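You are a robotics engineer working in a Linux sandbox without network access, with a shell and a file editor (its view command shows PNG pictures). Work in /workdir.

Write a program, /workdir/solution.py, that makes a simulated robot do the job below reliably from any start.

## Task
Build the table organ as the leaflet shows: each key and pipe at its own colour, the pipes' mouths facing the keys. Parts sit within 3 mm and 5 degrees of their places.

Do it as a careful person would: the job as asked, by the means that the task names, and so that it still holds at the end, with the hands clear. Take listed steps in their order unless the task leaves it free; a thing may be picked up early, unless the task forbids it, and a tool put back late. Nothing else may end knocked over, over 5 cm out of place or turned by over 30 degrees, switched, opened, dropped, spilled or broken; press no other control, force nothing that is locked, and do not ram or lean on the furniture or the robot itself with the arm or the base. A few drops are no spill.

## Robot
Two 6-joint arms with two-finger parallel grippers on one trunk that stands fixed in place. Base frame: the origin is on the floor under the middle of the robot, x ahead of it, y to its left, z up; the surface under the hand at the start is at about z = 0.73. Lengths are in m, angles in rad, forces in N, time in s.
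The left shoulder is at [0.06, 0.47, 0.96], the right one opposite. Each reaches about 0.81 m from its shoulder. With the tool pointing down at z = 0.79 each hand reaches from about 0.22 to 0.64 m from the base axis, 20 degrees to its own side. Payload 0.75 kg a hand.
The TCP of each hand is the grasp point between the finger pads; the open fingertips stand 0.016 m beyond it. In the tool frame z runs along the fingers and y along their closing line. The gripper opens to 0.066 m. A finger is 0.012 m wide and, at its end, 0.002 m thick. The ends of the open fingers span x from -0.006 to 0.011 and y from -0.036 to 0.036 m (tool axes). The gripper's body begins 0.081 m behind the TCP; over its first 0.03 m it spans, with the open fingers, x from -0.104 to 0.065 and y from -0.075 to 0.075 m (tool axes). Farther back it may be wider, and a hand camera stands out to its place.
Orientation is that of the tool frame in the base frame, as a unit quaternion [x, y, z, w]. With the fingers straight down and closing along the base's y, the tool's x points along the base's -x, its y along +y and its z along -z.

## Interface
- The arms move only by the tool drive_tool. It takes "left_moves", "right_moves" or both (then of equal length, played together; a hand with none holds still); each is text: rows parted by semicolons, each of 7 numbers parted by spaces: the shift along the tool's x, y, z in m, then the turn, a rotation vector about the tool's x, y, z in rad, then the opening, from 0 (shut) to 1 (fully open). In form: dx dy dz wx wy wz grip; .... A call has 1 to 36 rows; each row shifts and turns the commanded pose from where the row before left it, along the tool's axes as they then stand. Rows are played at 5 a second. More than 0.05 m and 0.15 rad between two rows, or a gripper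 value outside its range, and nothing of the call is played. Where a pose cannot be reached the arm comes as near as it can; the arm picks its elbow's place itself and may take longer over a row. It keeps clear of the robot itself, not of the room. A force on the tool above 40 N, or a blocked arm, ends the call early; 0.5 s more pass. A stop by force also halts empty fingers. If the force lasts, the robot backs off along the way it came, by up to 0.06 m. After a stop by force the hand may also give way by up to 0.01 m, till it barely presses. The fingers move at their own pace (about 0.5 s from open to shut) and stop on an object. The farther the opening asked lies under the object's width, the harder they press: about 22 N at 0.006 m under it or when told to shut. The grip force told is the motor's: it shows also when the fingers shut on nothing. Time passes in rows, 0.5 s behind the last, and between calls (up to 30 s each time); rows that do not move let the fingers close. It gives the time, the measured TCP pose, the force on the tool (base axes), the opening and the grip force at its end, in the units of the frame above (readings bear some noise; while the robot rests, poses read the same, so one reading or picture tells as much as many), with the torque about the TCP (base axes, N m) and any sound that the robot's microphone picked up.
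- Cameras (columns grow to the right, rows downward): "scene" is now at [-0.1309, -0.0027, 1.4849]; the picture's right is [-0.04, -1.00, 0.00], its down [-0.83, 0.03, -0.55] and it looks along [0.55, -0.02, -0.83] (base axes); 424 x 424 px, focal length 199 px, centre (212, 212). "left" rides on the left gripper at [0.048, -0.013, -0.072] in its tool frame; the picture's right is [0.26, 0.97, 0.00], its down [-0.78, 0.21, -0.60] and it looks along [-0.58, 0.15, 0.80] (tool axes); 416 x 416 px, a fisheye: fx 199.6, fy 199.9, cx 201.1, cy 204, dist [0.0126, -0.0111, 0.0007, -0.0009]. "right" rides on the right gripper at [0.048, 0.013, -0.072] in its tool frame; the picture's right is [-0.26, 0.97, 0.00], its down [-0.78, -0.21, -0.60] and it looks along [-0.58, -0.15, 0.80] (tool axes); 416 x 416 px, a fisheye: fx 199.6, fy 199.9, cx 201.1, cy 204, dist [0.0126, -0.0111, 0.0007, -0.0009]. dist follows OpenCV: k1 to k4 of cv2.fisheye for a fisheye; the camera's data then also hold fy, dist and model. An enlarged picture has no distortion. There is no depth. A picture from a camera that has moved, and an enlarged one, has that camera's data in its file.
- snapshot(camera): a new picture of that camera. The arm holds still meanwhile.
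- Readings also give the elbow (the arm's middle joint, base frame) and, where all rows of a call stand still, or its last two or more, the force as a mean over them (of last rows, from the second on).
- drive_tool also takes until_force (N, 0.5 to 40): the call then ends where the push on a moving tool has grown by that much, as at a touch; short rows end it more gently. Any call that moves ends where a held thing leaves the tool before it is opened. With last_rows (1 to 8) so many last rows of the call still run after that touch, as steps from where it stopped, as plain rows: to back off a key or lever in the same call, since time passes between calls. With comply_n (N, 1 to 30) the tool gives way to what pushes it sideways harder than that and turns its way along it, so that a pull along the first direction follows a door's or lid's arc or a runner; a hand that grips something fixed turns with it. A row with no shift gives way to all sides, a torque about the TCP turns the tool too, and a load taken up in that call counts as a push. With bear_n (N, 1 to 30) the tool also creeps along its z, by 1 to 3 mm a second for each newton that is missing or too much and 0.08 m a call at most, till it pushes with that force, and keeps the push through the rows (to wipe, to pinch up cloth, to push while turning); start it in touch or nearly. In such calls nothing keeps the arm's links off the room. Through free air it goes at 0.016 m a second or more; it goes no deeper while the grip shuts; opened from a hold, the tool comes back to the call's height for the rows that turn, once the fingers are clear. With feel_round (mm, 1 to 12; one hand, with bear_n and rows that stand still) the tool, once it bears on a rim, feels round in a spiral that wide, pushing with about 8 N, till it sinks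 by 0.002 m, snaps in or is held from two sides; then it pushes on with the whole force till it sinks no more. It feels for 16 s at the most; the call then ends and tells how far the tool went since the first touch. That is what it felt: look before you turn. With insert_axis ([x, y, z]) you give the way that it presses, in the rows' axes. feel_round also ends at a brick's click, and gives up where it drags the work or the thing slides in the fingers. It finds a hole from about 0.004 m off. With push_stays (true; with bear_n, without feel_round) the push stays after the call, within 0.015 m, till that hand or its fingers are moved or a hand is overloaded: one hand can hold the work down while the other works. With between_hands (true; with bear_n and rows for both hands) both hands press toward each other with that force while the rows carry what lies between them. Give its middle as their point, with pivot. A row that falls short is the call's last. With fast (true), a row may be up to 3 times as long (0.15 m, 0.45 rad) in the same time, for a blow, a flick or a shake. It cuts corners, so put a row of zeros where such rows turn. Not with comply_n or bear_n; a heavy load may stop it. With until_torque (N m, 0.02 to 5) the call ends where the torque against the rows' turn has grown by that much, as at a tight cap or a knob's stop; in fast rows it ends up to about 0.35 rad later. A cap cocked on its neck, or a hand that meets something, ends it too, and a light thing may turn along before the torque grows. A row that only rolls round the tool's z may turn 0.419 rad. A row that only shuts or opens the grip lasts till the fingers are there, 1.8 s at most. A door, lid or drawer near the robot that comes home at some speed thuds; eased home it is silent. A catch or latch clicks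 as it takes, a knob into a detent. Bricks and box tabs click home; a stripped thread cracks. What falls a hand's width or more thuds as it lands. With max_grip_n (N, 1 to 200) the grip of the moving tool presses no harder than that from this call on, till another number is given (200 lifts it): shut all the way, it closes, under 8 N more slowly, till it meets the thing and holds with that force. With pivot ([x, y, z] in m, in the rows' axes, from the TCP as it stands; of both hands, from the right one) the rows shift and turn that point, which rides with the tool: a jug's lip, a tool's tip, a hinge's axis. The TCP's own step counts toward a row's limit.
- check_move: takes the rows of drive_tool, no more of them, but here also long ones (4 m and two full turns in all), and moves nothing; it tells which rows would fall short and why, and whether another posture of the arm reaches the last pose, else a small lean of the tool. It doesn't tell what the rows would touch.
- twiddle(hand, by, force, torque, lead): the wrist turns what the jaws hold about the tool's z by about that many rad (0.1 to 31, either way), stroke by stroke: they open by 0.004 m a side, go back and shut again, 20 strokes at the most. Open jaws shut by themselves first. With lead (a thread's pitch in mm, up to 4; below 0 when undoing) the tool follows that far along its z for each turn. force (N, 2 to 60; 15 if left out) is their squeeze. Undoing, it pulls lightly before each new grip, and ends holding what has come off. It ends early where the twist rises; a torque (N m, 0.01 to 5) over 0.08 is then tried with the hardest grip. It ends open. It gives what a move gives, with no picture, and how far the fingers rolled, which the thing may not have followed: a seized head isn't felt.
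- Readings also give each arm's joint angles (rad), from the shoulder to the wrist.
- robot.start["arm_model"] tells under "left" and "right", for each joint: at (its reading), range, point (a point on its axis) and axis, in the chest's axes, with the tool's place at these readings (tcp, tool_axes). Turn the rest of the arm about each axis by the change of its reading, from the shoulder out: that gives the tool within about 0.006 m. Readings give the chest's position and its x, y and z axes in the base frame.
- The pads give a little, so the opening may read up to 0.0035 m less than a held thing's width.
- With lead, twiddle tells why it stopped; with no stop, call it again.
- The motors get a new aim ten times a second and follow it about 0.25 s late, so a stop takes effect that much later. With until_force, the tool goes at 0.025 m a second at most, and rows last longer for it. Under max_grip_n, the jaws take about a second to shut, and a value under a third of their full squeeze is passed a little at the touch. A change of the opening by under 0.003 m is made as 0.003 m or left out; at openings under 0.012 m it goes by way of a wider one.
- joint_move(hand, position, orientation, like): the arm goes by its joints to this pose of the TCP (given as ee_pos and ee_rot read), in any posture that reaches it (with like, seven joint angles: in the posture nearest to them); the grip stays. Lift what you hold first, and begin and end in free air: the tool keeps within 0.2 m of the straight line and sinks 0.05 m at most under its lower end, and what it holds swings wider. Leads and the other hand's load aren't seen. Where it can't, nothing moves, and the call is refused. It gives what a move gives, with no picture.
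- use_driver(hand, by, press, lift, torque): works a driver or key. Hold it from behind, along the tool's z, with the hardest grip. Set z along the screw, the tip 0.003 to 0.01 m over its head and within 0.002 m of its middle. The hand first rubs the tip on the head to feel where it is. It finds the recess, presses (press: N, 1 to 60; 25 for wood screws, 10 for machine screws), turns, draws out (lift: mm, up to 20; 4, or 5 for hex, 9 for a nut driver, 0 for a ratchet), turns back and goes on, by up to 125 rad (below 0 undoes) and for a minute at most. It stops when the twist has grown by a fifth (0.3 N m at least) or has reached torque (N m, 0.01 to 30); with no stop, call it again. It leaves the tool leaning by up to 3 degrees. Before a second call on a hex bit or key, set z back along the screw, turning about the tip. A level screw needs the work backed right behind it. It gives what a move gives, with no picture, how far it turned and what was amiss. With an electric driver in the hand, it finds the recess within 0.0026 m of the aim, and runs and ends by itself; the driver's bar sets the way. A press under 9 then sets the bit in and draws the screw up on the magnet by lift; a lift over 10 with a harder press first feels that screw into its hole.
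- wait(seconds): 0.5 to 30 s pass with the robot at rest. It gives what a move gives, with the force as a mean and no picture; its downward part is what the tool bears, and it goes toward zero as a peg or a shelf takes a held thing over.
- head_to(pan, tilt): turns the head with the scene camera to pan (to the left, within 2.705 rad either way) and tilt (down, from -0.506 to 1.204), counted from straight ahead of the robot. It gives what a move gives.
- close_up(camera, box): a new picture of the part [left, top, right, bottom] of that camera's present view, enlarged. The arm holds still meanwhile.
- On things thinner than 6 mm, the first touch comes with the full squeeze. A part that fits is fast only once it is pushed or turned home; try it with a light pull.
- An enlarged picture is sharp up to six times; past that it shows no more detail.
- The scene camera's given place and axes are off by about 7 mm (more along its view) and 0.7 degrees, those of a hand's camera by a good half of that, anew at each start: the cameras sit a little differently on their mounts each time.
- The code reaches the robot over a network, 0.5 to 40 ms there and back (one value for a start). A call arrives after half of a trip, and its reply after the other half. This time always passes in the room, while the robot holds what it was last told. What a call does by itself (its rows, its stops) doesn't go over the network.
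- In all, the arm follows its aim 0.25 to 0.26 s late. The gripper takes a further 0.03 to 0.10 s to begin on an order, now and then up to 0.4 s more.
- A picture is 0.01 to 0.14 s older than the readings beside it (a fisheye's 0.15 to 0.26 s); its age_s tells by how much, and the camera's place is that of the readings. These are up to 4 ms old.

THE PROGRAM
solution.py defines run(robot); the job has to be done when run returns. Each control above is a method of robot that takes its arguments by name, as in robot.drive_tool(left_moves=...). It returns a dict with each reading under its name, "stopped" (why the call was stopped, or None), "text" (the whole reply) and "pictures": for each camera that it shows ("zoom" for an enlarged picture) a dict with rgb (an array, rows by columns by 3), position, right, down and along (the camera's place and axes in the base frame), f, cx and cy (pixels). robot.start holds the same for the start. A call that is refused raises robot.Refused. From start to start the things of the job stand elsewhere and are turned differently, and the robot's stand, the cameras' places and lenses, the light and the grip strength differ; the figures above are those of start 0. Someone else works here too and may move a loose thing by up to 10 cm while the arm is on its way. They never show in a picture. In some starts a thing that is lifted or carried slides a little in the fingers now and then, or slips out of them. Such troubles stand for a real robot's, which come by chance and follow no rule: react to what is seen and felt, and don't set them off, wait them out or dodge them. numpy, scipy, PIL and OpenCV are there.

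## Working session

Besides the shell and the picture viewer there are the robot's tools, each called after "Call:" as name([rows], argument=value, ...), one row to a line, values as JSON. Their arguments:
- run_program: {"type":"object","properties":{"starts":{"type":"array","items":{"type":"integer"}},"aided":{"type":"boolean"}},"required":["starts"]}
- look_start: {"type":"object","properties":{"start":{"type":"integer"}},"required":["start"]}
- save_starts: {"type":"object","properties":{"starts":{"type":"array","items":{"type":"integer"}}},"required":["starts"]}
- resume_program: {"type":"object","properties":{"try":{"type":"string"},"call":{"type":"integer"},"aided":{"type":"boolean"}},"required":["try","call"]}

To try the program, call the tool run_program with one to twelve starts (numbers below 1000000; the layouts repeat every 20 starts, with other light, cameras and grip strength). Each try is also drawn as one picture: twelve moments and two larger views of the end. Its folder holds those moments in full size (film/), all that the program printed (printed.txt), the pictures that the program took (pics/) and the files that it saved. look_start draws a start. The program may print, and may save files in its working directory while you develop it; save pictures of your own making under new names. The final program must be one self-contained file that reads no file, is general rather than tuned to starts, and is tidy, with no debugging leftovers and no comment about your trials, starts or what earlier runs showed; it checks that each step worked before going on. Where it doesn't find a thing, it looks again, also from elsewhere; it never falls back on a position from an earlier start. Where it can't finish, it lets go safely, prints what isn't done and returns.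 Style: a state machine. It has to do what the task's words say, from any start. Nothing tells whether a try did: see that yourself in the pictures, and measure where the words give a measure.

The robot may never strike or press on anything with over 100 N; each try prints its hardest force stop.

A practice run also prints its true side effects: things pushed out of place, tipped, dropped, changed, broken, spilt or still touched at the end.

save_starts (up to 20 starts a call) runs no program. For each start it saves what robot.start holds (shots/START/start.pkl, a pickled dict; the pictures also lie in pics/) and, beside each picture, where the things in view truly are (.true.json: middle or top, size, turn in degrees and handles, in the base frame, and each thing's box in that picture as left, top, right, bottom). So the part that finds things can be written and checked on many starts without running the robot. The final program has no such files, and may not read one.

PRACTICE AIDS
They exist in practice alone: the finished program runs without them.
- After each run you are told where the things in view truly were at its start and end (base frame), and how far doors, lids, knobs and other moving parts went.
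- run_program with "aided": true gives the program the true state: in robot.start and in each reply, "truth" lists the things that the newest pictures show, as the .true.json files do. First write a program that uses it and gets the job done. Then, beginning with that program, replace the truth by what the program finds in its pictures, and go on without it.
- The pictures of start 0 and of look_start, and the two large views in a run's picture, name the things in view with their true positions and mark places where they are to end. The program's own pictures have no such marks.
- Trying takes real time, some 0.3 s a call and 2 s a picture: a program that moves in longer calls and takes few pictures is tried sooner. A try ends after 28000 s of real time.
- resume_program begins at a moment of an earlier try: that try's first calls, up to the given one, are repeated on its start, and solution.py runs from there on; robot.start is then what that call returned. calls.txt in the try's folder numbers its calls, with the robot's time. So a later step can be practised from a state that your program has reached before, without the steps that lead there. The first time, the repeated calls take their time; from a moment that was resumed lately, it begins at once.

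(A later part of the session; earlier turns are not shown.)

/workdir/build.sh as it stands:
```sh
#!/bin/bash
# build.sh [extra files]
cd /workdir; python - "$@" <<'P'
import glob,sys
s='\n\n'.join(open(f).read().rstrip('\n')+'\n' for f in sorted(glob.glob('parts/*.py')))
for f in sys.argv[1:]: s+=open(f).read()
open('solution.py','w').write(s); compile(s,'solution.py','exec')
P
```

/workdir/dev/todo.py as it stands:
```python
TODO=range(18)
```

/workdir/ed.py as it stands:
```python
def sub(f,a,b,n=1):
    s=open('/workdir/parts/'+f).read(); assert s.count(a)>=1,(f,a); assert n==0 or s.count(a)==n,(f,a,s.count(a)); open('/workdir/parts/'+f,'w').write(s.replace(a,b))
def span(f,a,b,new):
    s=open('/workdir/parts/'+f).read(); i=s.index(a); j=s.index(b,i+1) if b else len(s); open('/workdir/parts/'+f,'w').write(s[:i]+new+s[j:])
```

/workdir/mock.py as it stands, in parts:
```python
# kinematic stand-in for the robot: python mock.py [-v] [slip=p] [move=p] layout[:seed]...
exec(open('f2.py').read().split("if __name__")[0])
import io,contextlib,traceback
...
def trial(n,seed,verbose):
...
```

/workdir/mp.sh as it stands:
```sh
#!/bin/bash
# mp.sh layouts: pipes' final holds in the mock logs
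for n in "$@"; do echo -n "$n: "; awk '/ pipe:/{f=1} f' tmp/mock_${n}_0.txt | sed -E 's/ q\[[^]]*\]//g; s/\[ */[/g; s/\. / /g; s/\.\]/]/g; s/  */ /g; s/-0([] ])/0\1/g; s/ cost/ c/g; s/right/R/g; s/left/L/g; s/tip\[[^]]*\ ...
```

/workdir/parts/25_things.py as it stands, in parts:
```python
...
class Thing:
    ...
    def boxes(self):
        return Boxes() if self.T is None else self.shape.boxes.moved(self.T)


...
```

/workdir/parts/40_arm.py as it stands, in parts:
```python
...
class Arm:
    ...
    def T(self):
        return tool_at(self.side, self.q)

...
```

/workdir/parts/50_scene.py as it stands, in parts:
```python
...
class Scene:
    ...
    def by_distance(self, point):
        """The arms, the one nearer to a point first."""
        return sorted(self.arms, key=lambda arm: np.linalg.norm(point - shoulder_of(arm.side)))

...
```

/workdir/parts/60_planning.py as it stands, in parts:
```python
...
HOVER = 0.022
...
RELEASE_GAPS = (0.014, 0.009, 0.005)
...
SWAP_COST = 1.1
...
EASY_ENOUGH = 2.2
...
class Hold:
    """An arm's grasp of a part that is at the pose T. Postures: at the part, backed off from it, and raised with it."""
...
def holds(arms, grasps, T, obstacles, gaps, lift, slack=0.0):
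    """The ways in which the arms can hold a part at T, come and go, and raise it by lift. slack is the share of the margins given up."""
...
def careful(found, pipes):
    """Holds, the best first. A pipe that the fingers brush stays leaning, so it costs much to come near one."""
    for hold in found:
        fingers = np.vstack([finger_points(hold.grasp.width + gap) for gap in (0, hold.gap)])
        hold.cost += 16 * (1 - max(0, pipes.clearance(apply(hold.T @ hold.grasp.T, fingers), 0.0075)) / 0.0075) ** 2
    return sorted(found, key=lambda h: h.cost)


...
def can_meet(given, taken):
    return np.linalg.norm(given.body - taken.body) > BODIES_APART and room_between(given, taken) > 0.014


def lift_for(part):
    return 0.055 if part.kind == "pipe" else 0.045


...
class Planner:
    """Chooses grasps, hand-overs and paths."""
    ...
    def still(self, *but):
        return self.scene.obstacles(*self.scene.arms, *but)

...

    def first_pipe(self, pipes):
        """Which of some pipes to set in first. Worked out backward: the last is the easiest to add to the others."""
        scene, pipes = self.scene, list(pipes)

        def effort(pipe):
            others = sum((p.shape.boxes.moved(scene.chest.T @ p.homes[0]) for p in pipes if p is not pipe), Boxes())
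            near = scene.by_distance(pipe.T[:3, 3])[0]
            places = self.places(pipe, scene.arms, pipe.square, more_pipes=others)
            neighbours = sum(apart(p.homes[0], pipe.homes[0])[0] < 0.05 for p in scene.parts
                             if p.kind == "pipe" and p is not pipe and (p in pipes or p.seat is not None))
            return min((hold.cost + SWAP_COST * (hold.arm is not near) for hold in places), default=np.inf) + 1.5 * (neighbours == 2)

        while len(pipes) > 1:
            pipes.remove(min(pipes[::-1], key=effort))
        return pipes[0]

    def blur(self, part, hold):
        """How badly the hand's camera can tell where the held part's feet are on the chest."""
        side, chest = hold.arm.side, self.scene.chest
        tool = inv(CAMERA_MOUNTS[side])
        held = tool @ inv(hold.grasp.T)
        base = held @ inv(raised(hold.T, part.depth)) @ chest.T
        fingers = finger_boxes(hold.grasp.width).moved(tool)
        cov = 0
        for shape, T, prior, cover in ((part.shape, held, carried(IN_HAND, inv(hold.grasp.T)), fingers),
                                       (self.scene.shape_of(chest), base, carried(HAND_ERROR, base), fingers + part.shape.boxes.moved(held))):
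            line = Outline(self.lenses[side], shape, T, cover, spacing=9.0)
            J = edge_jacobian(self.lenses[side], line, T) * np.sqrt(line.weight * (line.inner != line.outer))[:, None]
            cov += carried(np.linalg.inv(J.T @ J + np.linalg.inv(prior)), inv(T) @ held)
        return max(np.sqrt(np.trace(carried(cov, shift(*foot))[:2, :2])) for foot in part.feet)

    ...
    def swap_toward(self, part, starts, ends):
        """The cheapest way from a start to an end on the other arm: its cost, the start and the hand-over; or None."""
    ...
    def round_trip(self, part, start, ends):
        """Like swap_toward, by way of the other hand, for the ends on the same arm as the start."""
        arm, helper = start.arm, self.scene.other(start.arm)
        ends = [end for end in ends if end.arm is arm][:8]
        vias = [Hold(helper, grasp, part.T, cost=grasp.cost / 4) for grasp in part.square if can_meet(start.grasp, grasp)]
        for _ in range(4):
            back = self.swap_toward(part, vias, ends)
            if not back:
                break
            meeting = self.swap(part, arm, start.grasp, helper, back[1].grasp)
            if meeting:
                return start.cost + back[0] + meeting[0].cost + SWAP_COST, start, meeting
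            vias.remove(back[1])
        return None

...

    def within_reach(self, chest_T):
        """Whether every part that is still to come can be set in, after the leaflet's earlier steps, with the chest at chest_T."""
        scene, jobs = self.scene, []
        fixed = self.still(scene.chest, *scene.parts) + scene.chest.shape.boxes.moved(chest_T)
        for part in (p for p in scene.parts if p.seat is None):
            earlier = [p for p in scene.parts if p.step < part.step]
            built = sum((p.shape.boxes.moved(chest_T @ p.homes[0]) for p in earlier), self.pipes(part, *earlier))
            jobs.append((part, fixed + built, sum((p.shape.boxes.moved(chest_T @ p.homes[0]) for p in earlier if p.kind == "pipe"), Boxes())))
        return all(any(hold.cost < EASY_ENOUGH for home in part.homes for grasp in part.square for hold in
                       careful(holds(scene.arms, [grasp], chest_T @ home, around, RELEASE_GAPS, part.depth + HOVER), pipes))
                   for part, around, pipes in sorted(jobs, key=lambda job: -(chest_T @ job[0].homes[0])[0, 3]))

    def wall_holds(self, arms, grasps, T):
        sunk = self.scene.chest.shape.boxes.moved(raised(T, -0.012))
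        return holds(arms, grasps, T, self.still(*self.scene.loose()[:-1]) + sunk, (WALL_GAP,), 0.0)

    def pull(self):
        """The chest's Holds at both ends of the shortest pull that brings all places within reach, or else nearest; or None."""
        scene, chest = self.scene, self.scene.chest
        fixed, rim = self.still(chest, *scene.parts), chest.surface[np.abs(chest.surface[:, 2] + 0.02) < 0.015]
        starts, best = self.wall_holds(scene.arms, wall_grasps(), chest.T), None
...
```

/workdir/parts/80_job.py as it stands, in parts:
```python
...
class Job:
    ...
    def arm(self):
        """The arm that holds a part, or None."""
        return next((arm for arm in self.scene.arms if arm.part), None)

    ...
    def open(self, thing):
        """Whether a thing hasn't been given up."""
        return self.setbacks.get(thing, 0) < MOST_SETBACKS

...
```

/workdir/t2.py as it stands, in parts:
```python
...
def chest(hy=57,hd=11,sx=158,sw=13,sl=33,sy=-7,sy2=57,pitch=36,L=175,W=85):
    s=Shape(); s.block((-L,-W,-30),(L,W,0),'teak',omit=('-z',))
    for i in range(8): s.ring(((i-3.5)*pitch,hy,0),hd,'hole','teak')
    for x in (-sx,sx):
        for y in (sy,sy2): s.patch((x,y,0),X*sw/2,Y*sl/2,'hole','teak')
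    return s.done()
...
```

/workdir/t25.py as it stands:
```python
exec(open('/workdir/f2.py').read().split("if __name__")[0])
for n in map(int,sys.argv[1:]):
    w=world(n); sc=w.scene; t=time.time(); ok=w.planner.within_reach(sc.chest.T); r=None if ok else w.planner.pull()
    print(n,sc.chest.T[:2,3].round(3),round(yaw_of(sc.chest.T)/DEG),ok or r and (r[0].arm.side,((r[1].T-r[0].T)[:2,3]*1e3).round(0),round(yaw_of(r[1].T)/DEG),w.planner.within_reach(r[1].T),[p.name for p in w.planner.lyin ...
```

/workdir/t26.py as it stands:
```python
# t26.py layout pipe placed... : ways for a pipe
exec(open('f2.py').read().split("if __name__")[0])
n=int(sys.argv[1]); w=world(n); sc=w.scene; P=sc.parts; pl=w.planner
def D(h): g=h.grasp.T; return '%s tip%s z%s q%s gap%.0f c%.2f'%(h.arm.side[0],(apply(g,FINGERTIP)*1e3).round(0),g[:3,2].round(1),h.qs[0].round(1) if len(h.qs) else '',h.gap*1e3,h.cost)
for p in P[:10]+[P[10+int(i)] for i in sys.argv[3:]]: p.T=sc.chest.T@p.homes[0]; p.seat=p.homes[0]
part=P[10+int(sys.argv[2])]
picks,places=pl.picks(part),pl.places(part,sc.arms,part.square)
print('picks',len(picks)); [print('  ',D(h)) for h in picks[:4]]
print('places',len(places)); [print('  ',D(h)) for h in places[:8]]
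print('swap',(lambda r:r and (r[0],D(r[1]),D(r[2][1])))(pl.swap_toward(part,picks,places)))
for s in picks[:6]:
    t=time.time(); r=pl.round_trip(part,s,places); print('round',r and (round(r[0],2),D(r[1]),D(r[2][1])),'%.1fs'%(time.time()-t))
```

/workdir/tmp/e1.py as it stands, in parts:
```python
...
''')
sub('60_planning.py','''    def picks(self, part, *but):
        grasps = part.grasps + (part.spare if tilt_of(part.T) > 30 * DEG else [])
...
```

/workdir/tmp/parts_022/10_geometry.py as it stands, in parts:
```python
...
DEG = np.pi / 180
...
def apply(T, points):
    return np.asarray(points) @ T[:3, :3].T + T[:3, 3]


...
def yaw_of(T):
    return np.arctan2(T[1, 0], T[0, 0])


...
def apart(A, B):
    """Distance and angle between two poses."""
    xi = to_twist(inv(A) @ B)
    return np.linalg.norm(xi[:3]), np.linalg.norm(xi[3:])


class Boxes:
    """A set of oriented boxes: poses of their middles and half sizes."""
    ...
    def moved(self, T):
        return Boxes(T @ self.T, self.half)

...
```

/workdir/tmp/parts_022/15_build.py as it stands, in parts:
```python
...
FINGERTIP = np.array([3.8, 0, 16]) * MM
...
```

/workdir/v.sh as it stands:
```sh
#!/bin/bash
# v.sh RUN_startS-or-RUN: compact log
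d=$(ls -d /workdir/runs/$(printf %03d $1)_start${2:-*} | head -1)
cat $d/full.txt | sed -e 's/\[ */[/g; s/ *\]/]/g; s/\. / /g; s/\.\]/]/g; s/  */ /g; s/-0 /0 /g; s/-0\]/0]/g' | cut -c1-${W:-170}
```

```bash
cd /workdir && grep -A12 "yellow pipe:" tmp/mock_11_0.txt | cut -c1-200; sed -i 's/^n=int(sys.argv\[1\]); w=world(n)/n=int(sys.argv[1].split(",")[0]); w=world(n); w.scene.chest.T=(lambda a:shift(a[0],a[1])@w.scene.chest.T@pose(Rz(a[2]*DEG)))([float(v) for v in (sys.argv[1]+",0,0,0").split(",")[1:]])/' t26.py; OMP_NUM_THREADS=1 python t26.py 11,-0.023,-0.005 1 2
```

```text
[780] yellow pipe: left tip[  0.   0. 161.] z[ 0.   0.6 -0.8] q[ 0.4  0.   2.2 -0.2  0.3  0.3] gap11 cost1.02
  next left tip[  0.   0. 161.] z[-0.   0.6 -0.8] q[ 0.7  0.7  0.9 -0.3  1.   0.6] gap14 cost0.79
[822] orange pipe: left tip[  0.  -5. 177.] z[ 0.   0.8 -0.6] q[-0.3  0.2  2.1  1.3  0.7 -1.9] gap16 cost0.41
  next left tip[  0.  -5. 177.] z[ 0.   0.8 -0.6] q[ 0.7  0.5  1.4 -0.7  0.6  1. ] gap9 cost8.94
[864] red pipe: left tip[  0.   0. 193.] z[ 0.   0.6 -0.8] q[ 0.3 -0.   2.1 -0.   0.4  0. ] gap16 cost0.36
  next left tip[ -0.   0. 193.] z[ 0.   0.6 -0.8] q[ 0.6  0.6  1.1 -0.3  0.9  0.5] gap5 cost5.42
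Setback: the red pipe doesn't sit right.
[913] red pipe: left tip[  0.  -5. 195.] z[ 0.   0.9 -0.4] q[ 0.7  0.4  1.7 -1.8  0.4 -1.1] gap7 cost3.85
  next left tip[ -1.  -4. 195.] z[ 0.   0.9 -0.4] q[ 0.7  0.4  1.7 -1.6  0.4 -1.3] gap9 cost8.90
[954] green pipe: left tip[  0.   0. 153.] z[ 0.3  0.  -0.9] q[-0.   0.4  1.6  0.4  1.2 -1.8] gap16 cost0.09
  next left tip[  0.  -0. 153.] z[ 0.3 -0.  -0.9] q[ 1.   0.2  1.6 -0.3  1.  -0.4] gap14 cost0.47 | right tip[  0.   0. 114.] z[-0.9  0.  -0.4] q[0.8 0.7 1.4 1.7 0.7 0.7] gap14 cost0.00
  next right tip[  0.   0. 114.] z[-0.9 -0.  -0.4] q[0.6 1.1 0.7 1.2 0.8 1.7] gap14 cost1.98
[1029] teal pipe: left tip[  0.   0. 140.] z[ 0.3  0.  -0.9] q[-0.1  0.3  1.8  0.3  1.3 -2.3] gap16 cost0.09
picks 62
   l tip[  0.   0. 173.] z[ 0.  0. -1.] q[ 0.   0.4  1.5 -0.   1.3  2.5] gap16 c0.05
   l tip[  0.   0. 173.] z[ 0.  0. -1.] q[ 0.   0.4  1.4 -0.   1.3 -0.6] gap16 c0.05
   l tip[  0.   0. 173.] z[ 0.  0. -1.] q[ 0.   0.4  1.5 -0.   1.3 -2.2] gap16 c0.05
   l tip[  0.   0. 173.] z[ 0.  0. -1.] q[ 0.   0.4  1.4 -0.   1.3  0.9] gap16 c0.05
places 41
   l tip[  0.   0. 178.] z[ 0.9  0.  -0.4] q[0.2 0.8 1.  1.2 1.3 1.4] gap14 c0.85
   l tip[  0.   0. 158.] z[ 0.9  0.  -0.4] q[0.2 0.8 1.1 1.2 1.3 1.4] gap14 c0.85
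   l tip[  0.   0. 136.] z[ 0.9  0.  -0.4] q[0.2 0.8 1.1 1.2 1.2 1.3] gap14 c0.85
   l tip[  0.   0. 135.] z[ 0.8  0.  -0.6] q[0.3 0.8 1.  0.9 1.2 1.6] gap14 c1.02
   l tip[  0.   0. 178.] z[ 1.   0.  -0.2] q[0.2 0.8 1.1 1.5 1.3 1.2] gap14 c1.06
   l tip[  0.   0. 158.] z[ 1.   0.  -0.2] q[0.2 0.9 1.1 1.5 1.3 1.2] gap14 c1.07
   l tip[  0.   0. 136.] z[ 1.   0.  -0.2] q[0.2 0.9 1.1 1.5 1.3 1.1] gap14 c1.25
   l tip[  0.   0. 135.] z[ 0.8  0.  -0.6] q[ 0.3  0.8  1.   0.9  1.2 -1.6] gap14 c1.32
swap None
round (np.float64(4.29), 'l tip[  0.   0. 173.] z[ 0.  0. -1.] q[ 0.   0.4  1.5 -0.   1.3  2.5] gap16 c0.05', 'r tip[  0.   0. 136.] z[-1.   0.  -0.2] q[0.5 0.3 1.8 1.  0.7 1.1] gap14 c0.00') 0.2s
round (np.float64(4.31), 'l tip[  0.   0. 173.] z[ 0.  0. -1.] q[ 0.   0.4  1.4 -0.   1.3 -0.6] gap16 c0.05', 'r tip[  0.   0. 136.] z[-1.   0.  -0.2] q[0.8 0.5 1.5 0.8 1.1 1.4] gap14 c0.00') 0.1s
round (np.float64(4.23), 'l tip[  0.   0. 173.] z[ 0.  0. -1.] q[ 0.   0.4  1.5 -0.   1.3 -2.2] gap16 c0.05', 'r tip[  0.   0. 136.] z[-1.   0.  -0.2] q[ 0.9  0.4  2.1  0.1 -0.9  1.6] gap14 c0.00') 0.2s
round (np.float64(4.32), 'l tip[  0.   0. 173.] z[ 0.  0. -1.] q[ 0.   0.4  1.4 -0.   1.3  0.9] gap16 c0.05', 'r tip[  0.   0. 136.] z[-0.9  0.  -0.4] q[ 1.1  0.5  2.  -2.4  0.9 -1.6] gap14 c0.00') 0.1s
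round (np.float64(4.34), 'l tip[  0.   0. 175.] z[ 0.   0.3 -0.9] q[-0.1  0.2  1.8  0.3  0.9  2.2] gap16 c0.09', 'r tip[  0.   0. 136.] z[-1.   0.  -0.2] q[ 0.7  0.4  2.4 -0.2 -1.2  2.3] gap14 c0.00') 0.2s
round (np.float64(4.32), 'l tip[  0.   0. 175.] z[ 0.   0.3 -0.9] q[-0.1  0.2  1.7  0.3  0.9 -0.9] gap16 c0.09', 'r tip[  0.   0. 136.] z[-1.   0.  -0.2] q[ 1.1  0.5  2.  -2.   1.  -1.7] gap14 c0.00') 0.2s
```

```bash
cd /workdir && cat > t27.py <<'E'
# t27.py layout:seed name : stop the mock at a part and list the options
import sys
A=sys.argv[1:]; exec(open('mock.py').read().split("if __name__")[0])
def D(h): g=h.grasp.T; return '%s tip%s z%s q%s gap%.0f c%.2f'%(h.arm.side[0],(apply(g,FINGERTIP)*1e3).round(0),g[:3,2].round(1),h.qs[0].round(1) if len(h.qs) else '',h.gap*1e3,h.cost)
old=Planner.first_hold
def fh(pl,part):
    if part.name.startswith(A[1]):
        sys.stdout=sys.__stdout__; sc=pl.scene
        print(sc.chest.T[:2,3].round(3),round(yaw_of(sc.chest.T)/DEG),'stand',sc.stand.T[:2,3].round(2),[(p.name[:3],p.T[:2,3].round(2)) for p in sc.parts[10:] if p.seat is None])
        picks,places=pl.picks(part),pl.places(part,sc.arms,part.square)
        print('picks',len(picks)); [print('  ',D(h)) for h in picks[:3]]
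        print('places',len(places)); [print('  ',D(h)) for h in places[:6]]
        print('swap',(lambda r:r and (r[0],D(r[1]),D(r[2][1])))(pl.swap_toward(part,picks,places)))
        for s in picks[:4]:
            r=pl.round_trip(part,s,places); print('round',r and (round(r[0],2),D(r[1]),D(r[2][1])))
        os._exit(0) if not sys.stdout.flush() else 0
    return old(pl,part)
import os
Planner.first_hold=fh
trial(int(A[0].split(':')[0]),int((A[0]+':0').split(':')[1]),False)
E
export OMP_NUM_THREADS=1; python t27.py 11 "orange pipe" > tmp/a.txt & python t27.py 9 "teal pipe" > tmp/b.txt; wait; cat tmp/a.txt tmp/b.txt
```

```text
Traceback (most recent call last):
Traceback (most recent call last):
  File "/workdir/t27.py", line 3, in <module>
    A=sys.argv[1:]; exec(open('mock.py').read().split("if __name__")[0])
                    ~~~~^^^^^^^^^^^^^^^^^^^^^^^^^^^^^^^^^^^^^^^^^^^^^^^^
  File "<string>", line 2
    exec(open('f2.py').read().split("
                                    ^
SyntaxError: unterminated string literal (detected at line 2)
  File "/workdir/t27.py", line 3, in <module>
    A=sys.argv[1:]; exec(open('mock.py').read().split("if __name__")[0])
                    ~~~~^^^^^^^^^^^^^^^^^^^^^^^^^^^^^^^^^^^^^^^^^^^^^^^^
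  File "<string>", line 2
    exec(open('f2.py').read().split("
                                    ^
SyntaxError: unterminated string literal (detected at line 2)
```

```bash
cd /workdir && sed -i 's/A=sys.argv\[1:\]; exec(open(.mock.py.).read().split("if __name__")\[0\])/ARG=sys.argv[1:]; exec(open("mock.py").read().rsplit("if __name__",1)[0])/; s/A\[1\]/ARG[1]/; s/A\[0\]/ARG[0]/g' t27.py; export OMP_NUM_THREADS=1; python t27.py 11 "orange pipe" > tmp/a.txt & python t27.py 9 "teal pipe" > tmp/b.txt; wait; cat tmp/a.txt tmp/b.txt
```

```text
[0.522 0.052] -101 stand [0.45 0.39] [('red', array([0.48, 0.35])), ('ora', array([0.52, 0.46])), ('gre', array([0.5 , 0.41])), ('tea', array([0.43, 0.44])), ('blu', array([0.38, 0.33])), ('pur', array([0.45, 0.49])), ('pin', array([0.41, 0.38]))]
picks 62
   l tip[  0.   0. 173.] z[ 0.  0. -1.] q[ 0.   0.4  1.5 -0.   1.3  2.5] gap16 c0.05
   l tip[  0.   0. 173.] z[ 0.  0. -1.] q[ 0.   0.4  1.4 -0.   1.3 -0.6] gap16 c0.05
   l tip[  0.   0. 173.] z[ 0.  0. -1.] q[ 0.   0.4  1.5 -0.   1.3 -2.2] gap16 c0.05
places 24
   l tip[  0.   0. 158.] z[ 1.   0.  -0.2] q[0.2 1.1 0.6 1.4 1.5 1.4] gap14 c2.23
   l tip[  0.   0. 158.] z[ 1.   0.  -0.2] q[ 0.2  1.1  0.6  1.4  1.5 -1.7] gap14 c4.41
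   l tip[  0.  -5. 177.] z[ 0.   0.8 -0.6] q[ 0.7  0.5  1.4 -0.7  0.6  1. ] gap5 c6.30
   l tip[  0.  -5. 178.] z[ 0.   0.9 -0.4] q[ 0.7  0.5  1.6 -1.6  0.5 -1.3] gap5 c6.77
   l tip[  0.  -5. 177.] z[ 0.   0.8 -0.6] q[ 0.7  0.5  1.4 -0.8  0.6 -2.1] gap5 c7.01
   l tip[  0.   0. 176.] z[ 0.   0.6 -0.8] q[ 0.7  0.6  1.  -0.3  0.9  0.6] gap5 c8.22
swap None
round (np.float64(9.65), 'l tip[  0.   0. 173.] z[ 0.  0. -1.] q[ 0.   0.4  1.5 -0.   1.3  2.5] gap16 c0.05', 'r tip[  0.   0. 136.] z[ 0.  -0.9 -0.4] q[ 1.   0.2  2.3 -2.3  0.5 -2.1] gap14 c0.00')
round (np.float64(9.65), 'l tip[  0.   0. 173.] z[ 0.  0. -1.] q[ 0.   0.4  1.4 -0.   1.3 -0.6] gap16 c0.05', 'r tip[  0.   0. 136.] z[ 0.  -1.  -0.2] q[0.7 0.6 1.4 1.1 1.1 1.4] gap14 c0.00')
round (np.float64(9.7), 'l tip[  0.   0. 173.] z[ 0.  0. -1.] q[ 0.   0.4  1.5 -0.   1.3 -2.2] gap16 c0.05', 'r tip[  0.   0. 136.] z[ 0.  -1.  -0.2] q[0.7 0.2 1.8 0.2 0.5 2.1] gap14 c0.00')
round (np.float64(10.18), 'l tip[  0.   0. 173.] z[ 0.  0. -1.] q[ 0.   0.4  1.4 -0.   1.3  0.9] gap16 c0.05', 'r tip[  0.   5. 158.] z[ 0.  -1.  -0.2] q[0.8 0.5 1.4 0.4 0.6 1.3] gap14 c0.00')
[ 0.416 -0.007] 3 stand [0.5  0.22] [('tea', array([0.46, 0.25])), ('blu', array([0.48, 0.13])), ('pur', array([0.46, 0.3 ])), ('pin', array([0.47, 0.19]))]
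picks 90
   l tip[  0.   0. 138.] z[ 0.  0. -1.] q[ 0.5  0.4  1.5 -0.   1.2 -2.6] gap16 c0.05
   l tip[  0.   0. 138.] z[ 0.  0. -1.] q[ 0.5  0.5  1.5 -0.   1.2  0.6] gap16 c0.05
   l tip[  0.   0. 138.] z[ 0.  0. -1.] q[ 0.5  0.5  1.5 -0.   1.2 -1. ] gap16 c0.05
places 35
   l tip[ 0.  0. 96.] z[ 0.  0. -1.] q[ 0.8  0.8  0.8 -0.   1.5  0.9] gap14 c4.92
   r tip[  0.  -5. 143.] z[ 0.   1.  -0.2] q[0.7 0.7 1.5 1.8 1.  0.9] gap5 c5.57
   l tip[  0.   5. 143.] z[ 0.  -1.  -0.2] q[0.5 0.6 1.8 1.9 1.1 0.7] gap5 c5.78
   l tip[  0.   5. 123.] z[ 0.  -1.  -0.2] q[0.5 0.6 1.8 1.9 1.1 0.7] gap5 c5.79
   l tip[  0.   0. 140.] z[ 0.3  0.  -0.9] q[ 1.   0.6  1.1 -0.3  1.3  1.1] gap14 c6.52
   l tip[  0.   5. 143.] z[ 0.  -1.  -0.2] q[ 0.5  0.5  1.8  1.9  1.1 -2.4] gap5 c7.09
swap (np.float64(14.221619284994896), 'l tip[  0.   0. 138.] z[ 0.  0. -1.] q[ 0.5  0.5  1.5 -0.   1.2  0.6] gap16 c0.05', 'r tip[  0.   0. 101.] z[ 0.   1.  -0.2] q[ 0.7  0.3  1.7  0.8  0.8 -1.2] gap14 c0.00')
round (np.float64(9.93), 'l tip[  0.   0. 138.] z[ 0.  0. -1.] q[ 0.5  0.4  1.5 -0.   1.2 -2.6] gap16 c0.05', 'r tip[  0.   0. 101.] z[-1.   0.  -0.2] q[ 1.   0.2  1.7  2.1 -0.7  0.3] gap14 c0.00')
round None
round (np.float64(10.02), 'l tip[  0.   0. 138.] z[ 0.  0. -1.] q[ 0.5  0.5  1.5 -0.   1.2 -1. ] gap16 c0.05', 'r tip[  0.   0. 101.] z[ 0.  -1.  -0.2] q[0.5 0.5 1.4 0.9 1.  1.2] gap14 c0.00')
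round (np.float64(9.95), 'l tip[  0.   0. 138.] z[ 0.  0. -1.] q[ 0.5  0.4  1.5 -0.   1.2  2.1] gap16 c0.05', 'r tip[  0.   0. 101.] z[-0.9  0.  -0.4] q[0.6 0.3 1.7 0.5 0.7 1.7] gap14 c0.00')
```

```bash
cd /workdir && cat parts/00_head.py && python - <<'E'
exec(open('ed.py').read())
f='60_planning.py'
span(f,"    def first_pipe(self, pipes):","    def blur(",'''    def first_pipe(self, pipes):
        """Which of some pipes to set in first: the first of the order that is easiest as a whole."""
        scene = self.scene

        @cache
        def effort(pipe, before):
            near = scene.by_distance(pipe.T[:3, 3])[0]
            places = self.places(pipe, scene.arms, pipe.square, more_pipes=built(before, scene.chest.T))
            neighbours = sum(apart(p.homes[0], pipe.homes[0])[0] < 0.04 for p in scene.parts if p in before or p.seat is not None)
            return min((hold.cost + SWAP_COST * (hold.arm is not near) for hold in places), default=100) + 1.5 * (neighbours > 1)

        return min(permutations(pipes), key=lambda order: sum(effort(p, frozenset(order[:k])) ** 2 for k, p in enumerate(order)))[0]

''')
span(f,"    def within_reach(self, chest_T):","    def wall_holds(",'''    def within_reach(self, chest_T):
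        """Whether the parts still to come can be set in with the chest at chest_T. Worked out by taking the organ apart."""
        scene, rest = self.scene, list(self.scene.parts)
        fixed = self.still(scene.chest, *rest) + scene.chest.shape.boxes.moved(chest_T)

        def easy(part):
            others = [p for p in rest if p is not part]
            around = fixed + built(others, chest_T) + self.pipes(*rest)
            pipes = built([p for p in others if p.kind == "pipe"], chest_T)
            return any(hold.cost < EASY_ENOUGH for home in part.homes for grasp in part.square for hold in
                       careful(holds(scene.arms, [grasp], chest_T @ home, around, RELEASE_GAPS, part.depth + HOVER), pipes))

        while rest:
            last = next((p for p in rest[::-1] if p.step == rest[-1].step and (p.seat is not None or easy(p))), None)
            if not last:
                return False
            rest.remove(last)
        return True

''')
sub(f,'''def lift_for(part):''','''def built(parts, chest_T):
    """The solids of parts in their places."""
    return sum((part.shape.boxes.moved(chest_T @ part.homes[0]) for part in parts), Boxes())


def lift_for(part):''')
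E
grep -n "import" parts/00_head.py
```

```text
"""Builds the table organ in the leaflet's order: keys, key rail, pipe rack, tall pipes, short pipes.

The head camera finds the parts. The hand cameras measure each part against the fingers and against
the chest, so that the soft arms are steered by what is seen. The job runs as a state machine.
"""
from copy import copy
from itertools import product

import cv2
import numpy as np
from scipy.optimize import least_squares
from scipy.spatial.transform import Rotation
6:from copy import copy
7:from itertools import product
9:import cv2
10:import numpy as np
11:from scipy.optimize import least_squares
12:from scipy.spatial.transform import Rotation
```

```bash
cd /workdir && sed -i 's/^from itertools import product/from functools import cache\nfrom itertools import permutations, product/' parts/00_head.py && ./build.sh && export OMP_NUM_THREADS=1; python t25.py 0 1 2 3 4 5 6 7 8 9 > tmp/a.txt & python t25.py 10 11 12 13 14 15 16 17 18 19 > tmp/b.txt; wait; cat tmp/a.txt tmp/b.txt
```

```text
0 [ 0.497 -0.026] 87 True 0s
1 [ 0.45  -0.051] -89 True 0s
2 [0.482 0.022] -92 True 0s
3 [0.487 0.013] -91 True 0s
4 [ 0.491 -0.014] -87 True 0s
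5 [ 0.493 -0.05 ] -90 True 0s
6 [0.479 0.02 ] -92 True 0s
7 [ 0.507 -0.026] -90 True 0s
8 [ 0.44  -0.062] -93 True 0s
9 [ 0.617 -0.064] 8 ('right', array([-201.,   57.]), 3, False, ['key rail', 'pipe rack']) 24s
10 [ 0.543 -0.15 ] -93 True 0s
11 [0.545 0.056] -92 ('right', array([-23.,  -5.]), -101, False, ['pipe rack']) 2s
12 [ 0.526 -0.037] -89 True 0s
13 [ 0.461 -0.056] -90 True 0s
14 [0.551 0.   ] 156 ('left', array([-70.,   4.]), 157, True, ['pipe rack']) 6s
15 [0.469 0.015] -90 True 0s
16 [0.482 0.014] -83 True 1s
17 [ 0.441 -0.097] -88 True 0s
18 [ 0.529 -0.015] -177 ('right', array([-104.,  -19.]), 177, True, ['key rail', 'pipe rack']) 15s
19 [0.484 0.017] -88 True 0s
```

```bash
cd /workdir && export OMP_NUM_THREADS=1; python mock.py 9 0 7 > tmp/a.txt & python mock.py 11 10 12 16 > tmp/b.txt; wait; cat tmp/a.txt tmp/b.txt; ./mp.sh 0 7 9 10 11 12 16
```

```text
9:0 OK calls 1082 208s swaps 4 aside 3 ['pull [-201.   57.]', 'pull [-201.   57.]', 'pull [-201.   57.]'] {"the pink key can't be taken to its place as it is h": 1} 
0:0 OK calls 1179 114s swaps 6 aside 0 [] {} 
7:0 OK calls 1111 80s swaps 8 aside 0 [] {} 
11:0 OK calls 1473 143s swaps 14 aside 4 ['pull [-23.  -5.]', 'pull [-23.  -5.]', 'pull [-22.  -2.]', 'pull [-22.  -2.]'] {"the green pipe can't be taken to its place as it is": 2} 
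10:0 OK calls 1081 76s swaps 5 aside 0 [] {} 
12:0 OK calls 1161 82s swaps 10 aside 0 [] {} 
16:0 OK calls 1300 92s swaps 8 aside 0 [] {} 
0: ; red h R z[0 -0.6 -0.8] c0.58 ; ora L z[-0.9 0 -0.4] c3.54 ; yel h h L z[-0.8 0 -0.6] c1.32 ; gre L z[-0.6 0 -0.8] c1.89 S ; gre L z[-0.8 0 -0.6] c0.76 ; tea L z[-0.6 0 -0.8] c0.54 ; blu L z[-0.3 0 -0.9] c0.39 S ; blu L z[-0.6 0 -0.8] c0.51 S ; blu L z[-0.3 0 -0.9] c0.51 ; pur L z[-0.3 0 -0.9] c0.34 ; pin L z[-0.3 0 -0.9] c0.33
7: ; gre h R z[-0.9 0 -0.4] c1.33 ; yel L z[0 0.9 -0.4] gap5 c5.36 ; ora h h L z[0.9 0 -0.4] c2.55 ; red L z[0.9 0 -0.4] c0.91 ; tea h R z[-0.8 0 -0.6] c0.75 ; blu h R z[-0.8 0 -0.6] c0.60 ; pur h R z[-0.8 0 -0.6] c0.61 ; pin h R z[-0.8 0 -0.6] c0.63 
9: ; gre L z[0 0 -1] c1.15 ; yel h h L z[0.3 0 -0.9] c0.39 ; ora L z[0 0 -1] c0.38 ; red L z[0.3 0 -0.9] c0.49 ; pin h h L z[0 -0.6 -0.8] c0.70 ; pur L z[0 -0.3 -0.9] gap9 c7.74 ; blu L z[0.3 0 -0.9] c0.66 ; tea L z[0 0 -1] c7.62 
10: ; red L z[0 1 -0.2] c2.14 ; ora h R z[-1 0 -0.2] c3.76 ; yel R z[-0.9 0 -0.4] c0.93 ; gre h R z[-0.8 0 -0.6] c0.72 ; tea h R z[-0.8 0 -0.6] c0.64 ; blu R z[-0.8 0 -0.6] c1.40 ; pur h R z[-0.8 0 -0.6] c0.59 ; pin h R z[-0.8 0 -0.6] c0.62 S ; pur R z[-0.3 0 -0.9] c1.00 
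11: ; gre S # ; gre S # ; gre h h L z[0 0.8 -0.6] c0.80 ; yel h h L z[0.9 0 -0.4] c0.83 ; ora h h L z[0.9 0 -0.4] c0.85 ; red L z[0.6 0 -0.8] c0.70 ; tea h R z[-0.9 0 -0.4] c1.22 ; blu h R z[-0.9 0 -0.4] c0.76 ; pur h R z[-0.8 0 -0.6] c0.62 ; pin h R z[-0.8 0 -0.6] c0.61 
12: ; gre h R z[-0.9 0 -0.4] c1.81 ; yel h h L z[0.9 0 -0.4] c1.53 ; ora L z[0.8 0 -0.6] c2.11 ; red L z[0.9 0 -0.4] c0.94 ; tea h R z[-0.9 0 -0.4] c1.15 ; blu h R z[-0.8 0 -0.6] c0.72 ; pur h R z[-0.8 0 -0.6] c0.62 ; pin h R z[-0.8 0 -0.6] c0.61 
16: ; gre h R z[-0.9 0 -0.4] c2.34 ; yel h h L z[0.6 0 -0.8] c0.70 ; ora L z[0.6 0 -0.8] c0.59 S ; ora L z[0.6 0 -0.8] c0.65 S ; ora L z[0.6 0 -0.8] c0.98 ; red L z[0.3 0 -0.9] c0.69 ; tea h R z[-0.9 0 -0.4] c1.19 S ; tea R z[-0.9 0 -0.4] c1.06 ; blu h R z[-0.9 0 -0.4] c0.78 ; pur h R z[-0.8 0 -0.6] c0.64 S ; pur R z[-0.8 0 -0.6] c0
```

```bash
cd /workdir && grep -A12 "green pipe:" tmp/mock_11_0.txt | head -14 | cut -c1-230; OMP_NUM_THREADS=1 python t27.py 11 "green pipe"
```

```text
[755] green pipe: left tip[  0.   0. 151.] z[ 0.  0. -1.] q[ 0.2  0.4  1.6 -0.   1.2 -1.5] gap16 cost0.05
  next 
Setback: the green pipe can't be taken to its place as it is held.
   ## 787 aside
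[793] green pipe: left tip[  0.   0. 113.] z[ 0.8  0.  -0.6] q[-0.4  0.5  2.3 -2.3 -0.9  0.4] gap16 cost0.41
  next 
Setback: the green pipe can't be taken to its place as it is held.
   ## 817 aside
[824] green pipe: left tip[-3.  0. 75.] z[-0.8  0.   0.6] q[ 0.8  0.5  2.3 -0.7  0.8 -0.4] gap16 cost0.27
  next left tip[-3.  0. 74.] z[-0.8 -0.   0.6] q[0.7 0.3 1.8 1.  0.8 2.3] gap14 cost0.17 | right tip[  0.   0. 155.] z[ 0.  -0.8 -0.6] q[ 0.7  0.3  2.   2.   0.5 -0.3] gap14 cost0.00
  next right tip[  0.   0. 154.] z[ 0.  -0.8 -0.6] q[ 0.5  0.4  1.7  1.1  1.3 -1.8] gap14 cost0.46 | left tip[  0.   0. 113.] z[ 0.   0.8 -0.6] q[ 1.   0.6  1.3  0.6  0.5 -0.6] gap14 cost0.00
  next left tip[ -0.  -0. 113.] z[-0.   0.8 -0.6] q[ 0.9  0.7  1.2 -0.9  0.8  1.4] gap14 cost0.80
[925] yellow pipe: left tip[  0.   0. 158.] z[ 0.  0. -1.] q[ 0.4  0.3  1.6 -0.   1.2 -1.5] gap16 cost0.05
  next left tip[ -0.   0. 158.] z[ 0. -0. -1.] q[ 1.4  0.2  2.1 -1.3  1.1  0.8] gap14 cost0.47 | right tip[  0.   0. 121.] z[-1.   0.  -0.2] q[ 0.9  0.7  1.5  2.1  0.6 -0.3] gap14 cost0.00
[0.5  0.05] -92 stand [0.45 0.39] [('red', array([0.48, 0.35])), ('ora', array([0.52, 0.46])), ('yel', array([0.45, 0.3 ])), ('gre', array([0.5 , 0.41])), ('tea', array([0.43, 0.44])), ('blu', array([0.38, 0.33])), ('pur', array([0.45, 0.49])), ('pin', array([0.41, 0.38]))]
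picks 8
   l tip[  0.   0. 151.] z[ 0.  0. -1.] q[ 0.2  0.4  1.6 -0.   1.2 -1.5] gap16 c0.05
   l tip[  0.   0. 151.] z[ 0.  0. -1.] q[ 0.1  0.4  1.6 -0.   1.2  1.7] gap16 c0.05
   l tip[  0.   0. 131.] z[ 0.  0. -1.] q[ 0.2  0.4  1.6 -0.   1.1 -1.5] gap16 c0.14
places 53
   l tip[  0.   0. 112.] z[ 0.   0.6 -0.8] q[ 0.8  0.8  1.  -0.5  1.   1. ] gap14 c0.63
   l tip[  0.   0. 113.] z[ 0.8  0.  -0.6] q[0.4 0.9 1.  0.9 1.1 1.6] gap14 c0.68
   l tip[  0.   0. 135.] z[ 0.   0.8 -0.6] q[ 0.9  0.7  1.2 -0.9  0.8  1.3] gap14 c0.74
   l tip[  0.   0. 134.] z[ 0.   0.6 -0.8] q[ 0.8  0.8  0.9 -0.5  1.   0.9] gap14 c0.75
   l tip[  0.   0. 135.] z[ 0.8  0.  -0.6] q[0.4 0.8 1.  0.9 1.1 1.7] gap14 c0.77
   l tip[  0.   0. 113.] z[ 0.   0.8 -0.6] q[ 0.9  0.7  1.2 -0.9  0.8  1.4] gap14 c0.80
swap None
round None
round None
round None
round None
```

```bash
cd /workdir && python - <<'E'
exec(open('ed.py').read())
f='60_planning.py'
sub(f,"""        ends = [end for end in ends if end.arm is arm][:8]
        vias = [Hold(helper, grasp, part.T, cost=grasp.cost / 4) for grasp in part.square if can_meet(start.grasp, grasp)]
""","""        ends, grasps = [end for end in ends if end.arm is arm][:12], part.square + (part.spare if part.kind == "pipe" else [])
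        vias = [Hold(helper, grasp, part.T, cost=grasp.cost / 4) for grasp in grasps if can_meet(start.grasp, grasp)]
""")
E
./build.sh; export OMP_NUM_THREADS=1; python mock.py 9 7 > tmp/a.txt & python mock.py 11 4 0 > tmp/b.txt; wait; cat tmp/a.txt tmp/b.txt; ./mp.sh 0 4 7 9 11;  grep -A4 "yellow pipe:" tmp/mock_7_0.txt tmp/mock_11_0.txt | cut -c1-250
```

```text
9:0 OK calls 1179 202s swaps 6 aside 3 ['pull [-201.   57.]', 'pull [-201.   57.]', 'pull [-201.   57.]'] {"the pink key can't be taken to its place as it is h": 1} 
7:0 OK calls 1169 78s swaps 10 aside 0 [] {} 
11:0 OK calls 1547 118s swaps 14 aside 2 ['pull [-23.  -5.]', 'pull [-23.  -5.]', 'pull [-22.  -2.]', 'pull [-22.  -2.]'] {} 
4:0 OK calls 1227 87s swaps 11 aside 1 [] {"the red key can't be taken to its place as it is he": 1} 
0:0 OK calls 1096 99s swaps 8 aside 0 [] {} 
0: ; red h R z[0 -0.6 -0.8] c0.58 ; ora h h L z[-0.9 0 -0.4] c0.85 ; yel h h L z[-0.8 0 -0.6] c0.73 ; gre L z[-0.6 0 -0.8] c1.90 ; tea L z[-0.6 0 -0.8] c0.54 ; blu L z[-0.3 0 -0.9] c0.39 ; pur L z[-0.3 0 -0.9] c0.34 ; pin L z[-0.3 0 -0.9] c0.33 
4: ; gre h R z[-0.9 0 -0.4] c1.38 ; yel h h L z[0.8 0 -0.6] c0.70 ; ora h h L z[0.6 0 -0.8] c0.84 ; red L z[0.6 0 -0.8] c0.65 ; tea h R z[-0.8 0 -0.6] c0.79 ; blu h R z[-0.8 0 -0.6] c0.60 ; pur h R z[-0.8 0 -0.6] c0.62 ; pin h R z[-0.8 0 -0.6] c0.62 
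7: ; gre h R z[-0.9 0 -0.4] c1.33 ; yel h h L z[0.9 0 -0.4] c2.02 ; ora h h L z[0.8 0 -0.6] c1.42 ; red L z[0.9 0 -0.4] c0.90 ; tea h R z[-0.8 0 -0.6] c0.76 ; blu h R z[-0.8 0 -0.6] c0.60 ; pur h R z[-0.8 0 -0.6] c0.61 ; pin h R z[-0.8 0 -0.6] c0.62 
9: ; gre L z[0 0 -1] c1.15 ; yel h h L z[0.3 0 -0.9] c0.39 ; ora L z[0 0 -1] c0.38 ; red L z[0.3 0 -0.9] c0.51 ; pin h h L z[0 -0.6 -0.8] c0.72 ; pur h h L z[0 -0.6 -0.8] gap9 c6.64 ; blu L z[0.3 0 -0.9] c0.67 S ; blu L z[0.3 0 -0.9] c1.89 ; tea L z[0 0 -1] c6.65 
11: ; gre h h L z[0 0.6 -0.8] c0.63 ; yel h h L z[0.8 0 -0.6] c0.68 ; ora h h L z[0.6 0 -0.8] c0.82 S ; ora L z[0.9 0 -0.4] c0.85 ; red L z[0.6 0 -0.8] c0.71 ; tea h R z[-0.9 0 -0.4] c1.20 ; blu h R z[-0.9 0 -0.4] c0.76 S ; blu R z[-0.8 0 -0.6] c0.78 ; pur h R z[-0.8 0 -0.6] c0.60 S ; pur R z[-0.8 0 -0.6] c0.60 ; pin h R z[-0.8 0 -0
tmp/mock_7_0.txt:[611] yellow pipe: left tip[  0.   0. 116.] z[ 0.  0. -1.] q[ 0.5  0.8  0.9 -0.   1.4  2. ] gap16 cost0.31
tmp/mock_7_0.txt-  next left tip[ -0.  -0. 116.] z[ 0.  0. -1.] q[ 0.8  0.4  2.2 -0.5 -0.9 -2.6] gap14 cost0.01 | right tip[ 0.  6. 75.] z[0. 1. 0.] q[ 1.1  0.5  1.8 -2.1  0.8 -2.1] gap14 cost0.00
tmp/mock_7_0.txt-  next right tip[-0.  6. 75.] z[-0.  1.  0.] q[ 0.8  0.6  1.5 -1.9 -1.1 -0.4] gap14 cost0.42 | left tip[  0.   0. 121.] z[ 0.9  0.  -0.4] q[0.7 0.4 1.5 0.7 1.  0.8] gap14 cost0.00
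tmp/mock_7_0.txt-  next left tip[  0.   0. 120.] z[ 0.9  0.  -0.4] q[ 0.5  0.9  1.   1.2  1.  -1.7] gap14 cost2.02
tmp/mock_7_0.txt-[722] orange pipe: left tip[  0.   0. 173.] z[ 0.  0. -1.] q[ 0.2  0.7  1.  -0.   1.4 -1.8] gap16 cost0.08
--
tmp/mock_11_0.txt:[860] yellow pipe: left tip[  0.   0. 158.] z[ 0.  0. -1.] q[ 0.4  0.3  1.6 -0.   1.2 -1.5] gap16 cost0.05
tmp/mock_11_0.txt-  next left tip[  0.  -0. 158.] z[-0.  0. -1.] q[0.9 0.5 1.1 0.4 1.1 0.6] gap14 cost0.02 | right tip[ 0.  6. 75.] z[0. 1. 0.] q[0.8 0.2 2.3 2.1 0.6 0.7] gap14 cost0.00
tmp/mock_11_0.txt-  next right tip[-0.  7. 75.] z[ 0.  1. -0.] q[ 0.8  0.4  1.5 -2.7 -1.  -0.2] gap14 cost0.32 | left tip[  0.   0. 120.] z[ 0.8  0.  -0.6] q[ 0.8  0.4  1.8 -1.5 -0.6 -0.4] gap14 cost0.00
tmp/mock_11_0.txt-  next left tip[ -0.  -0. 120.] z[ 0.8 -0.  -0.6] q[0.4 0.8 1.1 0.9 1.1 1.6] gap14 cost0.68
tmp/mock_11_0.txt-[963] orange pipe: left tip[  0.   0. 173.] z[ 0.  0. -1.] q[ 0.   0.4  1.5 -0.   1.3  2.5] gap16 cost0.05
```

```bash
cd /workdir && ./build.sh dev/debug.py dev/todo.py && cp -r parts tmp/parts_029 && cat v2.sh
```

```text
#!/bin/bash
# v2.sh RUN START: terse log
W=400 /workdir/v.sh $1 $2 | grep -vE "^ [0-9]+ \[|onchest.*[0-9] $" | sed -E 's/ q\[[^]]*\]//g; s/ cost/ c/g; s/tip//g; s/right \[/R[/g; s/left \[/L[/g; s/; the commanded pose.*//; s/ x\[[^]]* (-?)[0-9.]+\]/ x\1/g; s/gap/g/g; s/joint_move it found.*//; s/ off \[.*//' | cut -c1-${W:-130}
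```

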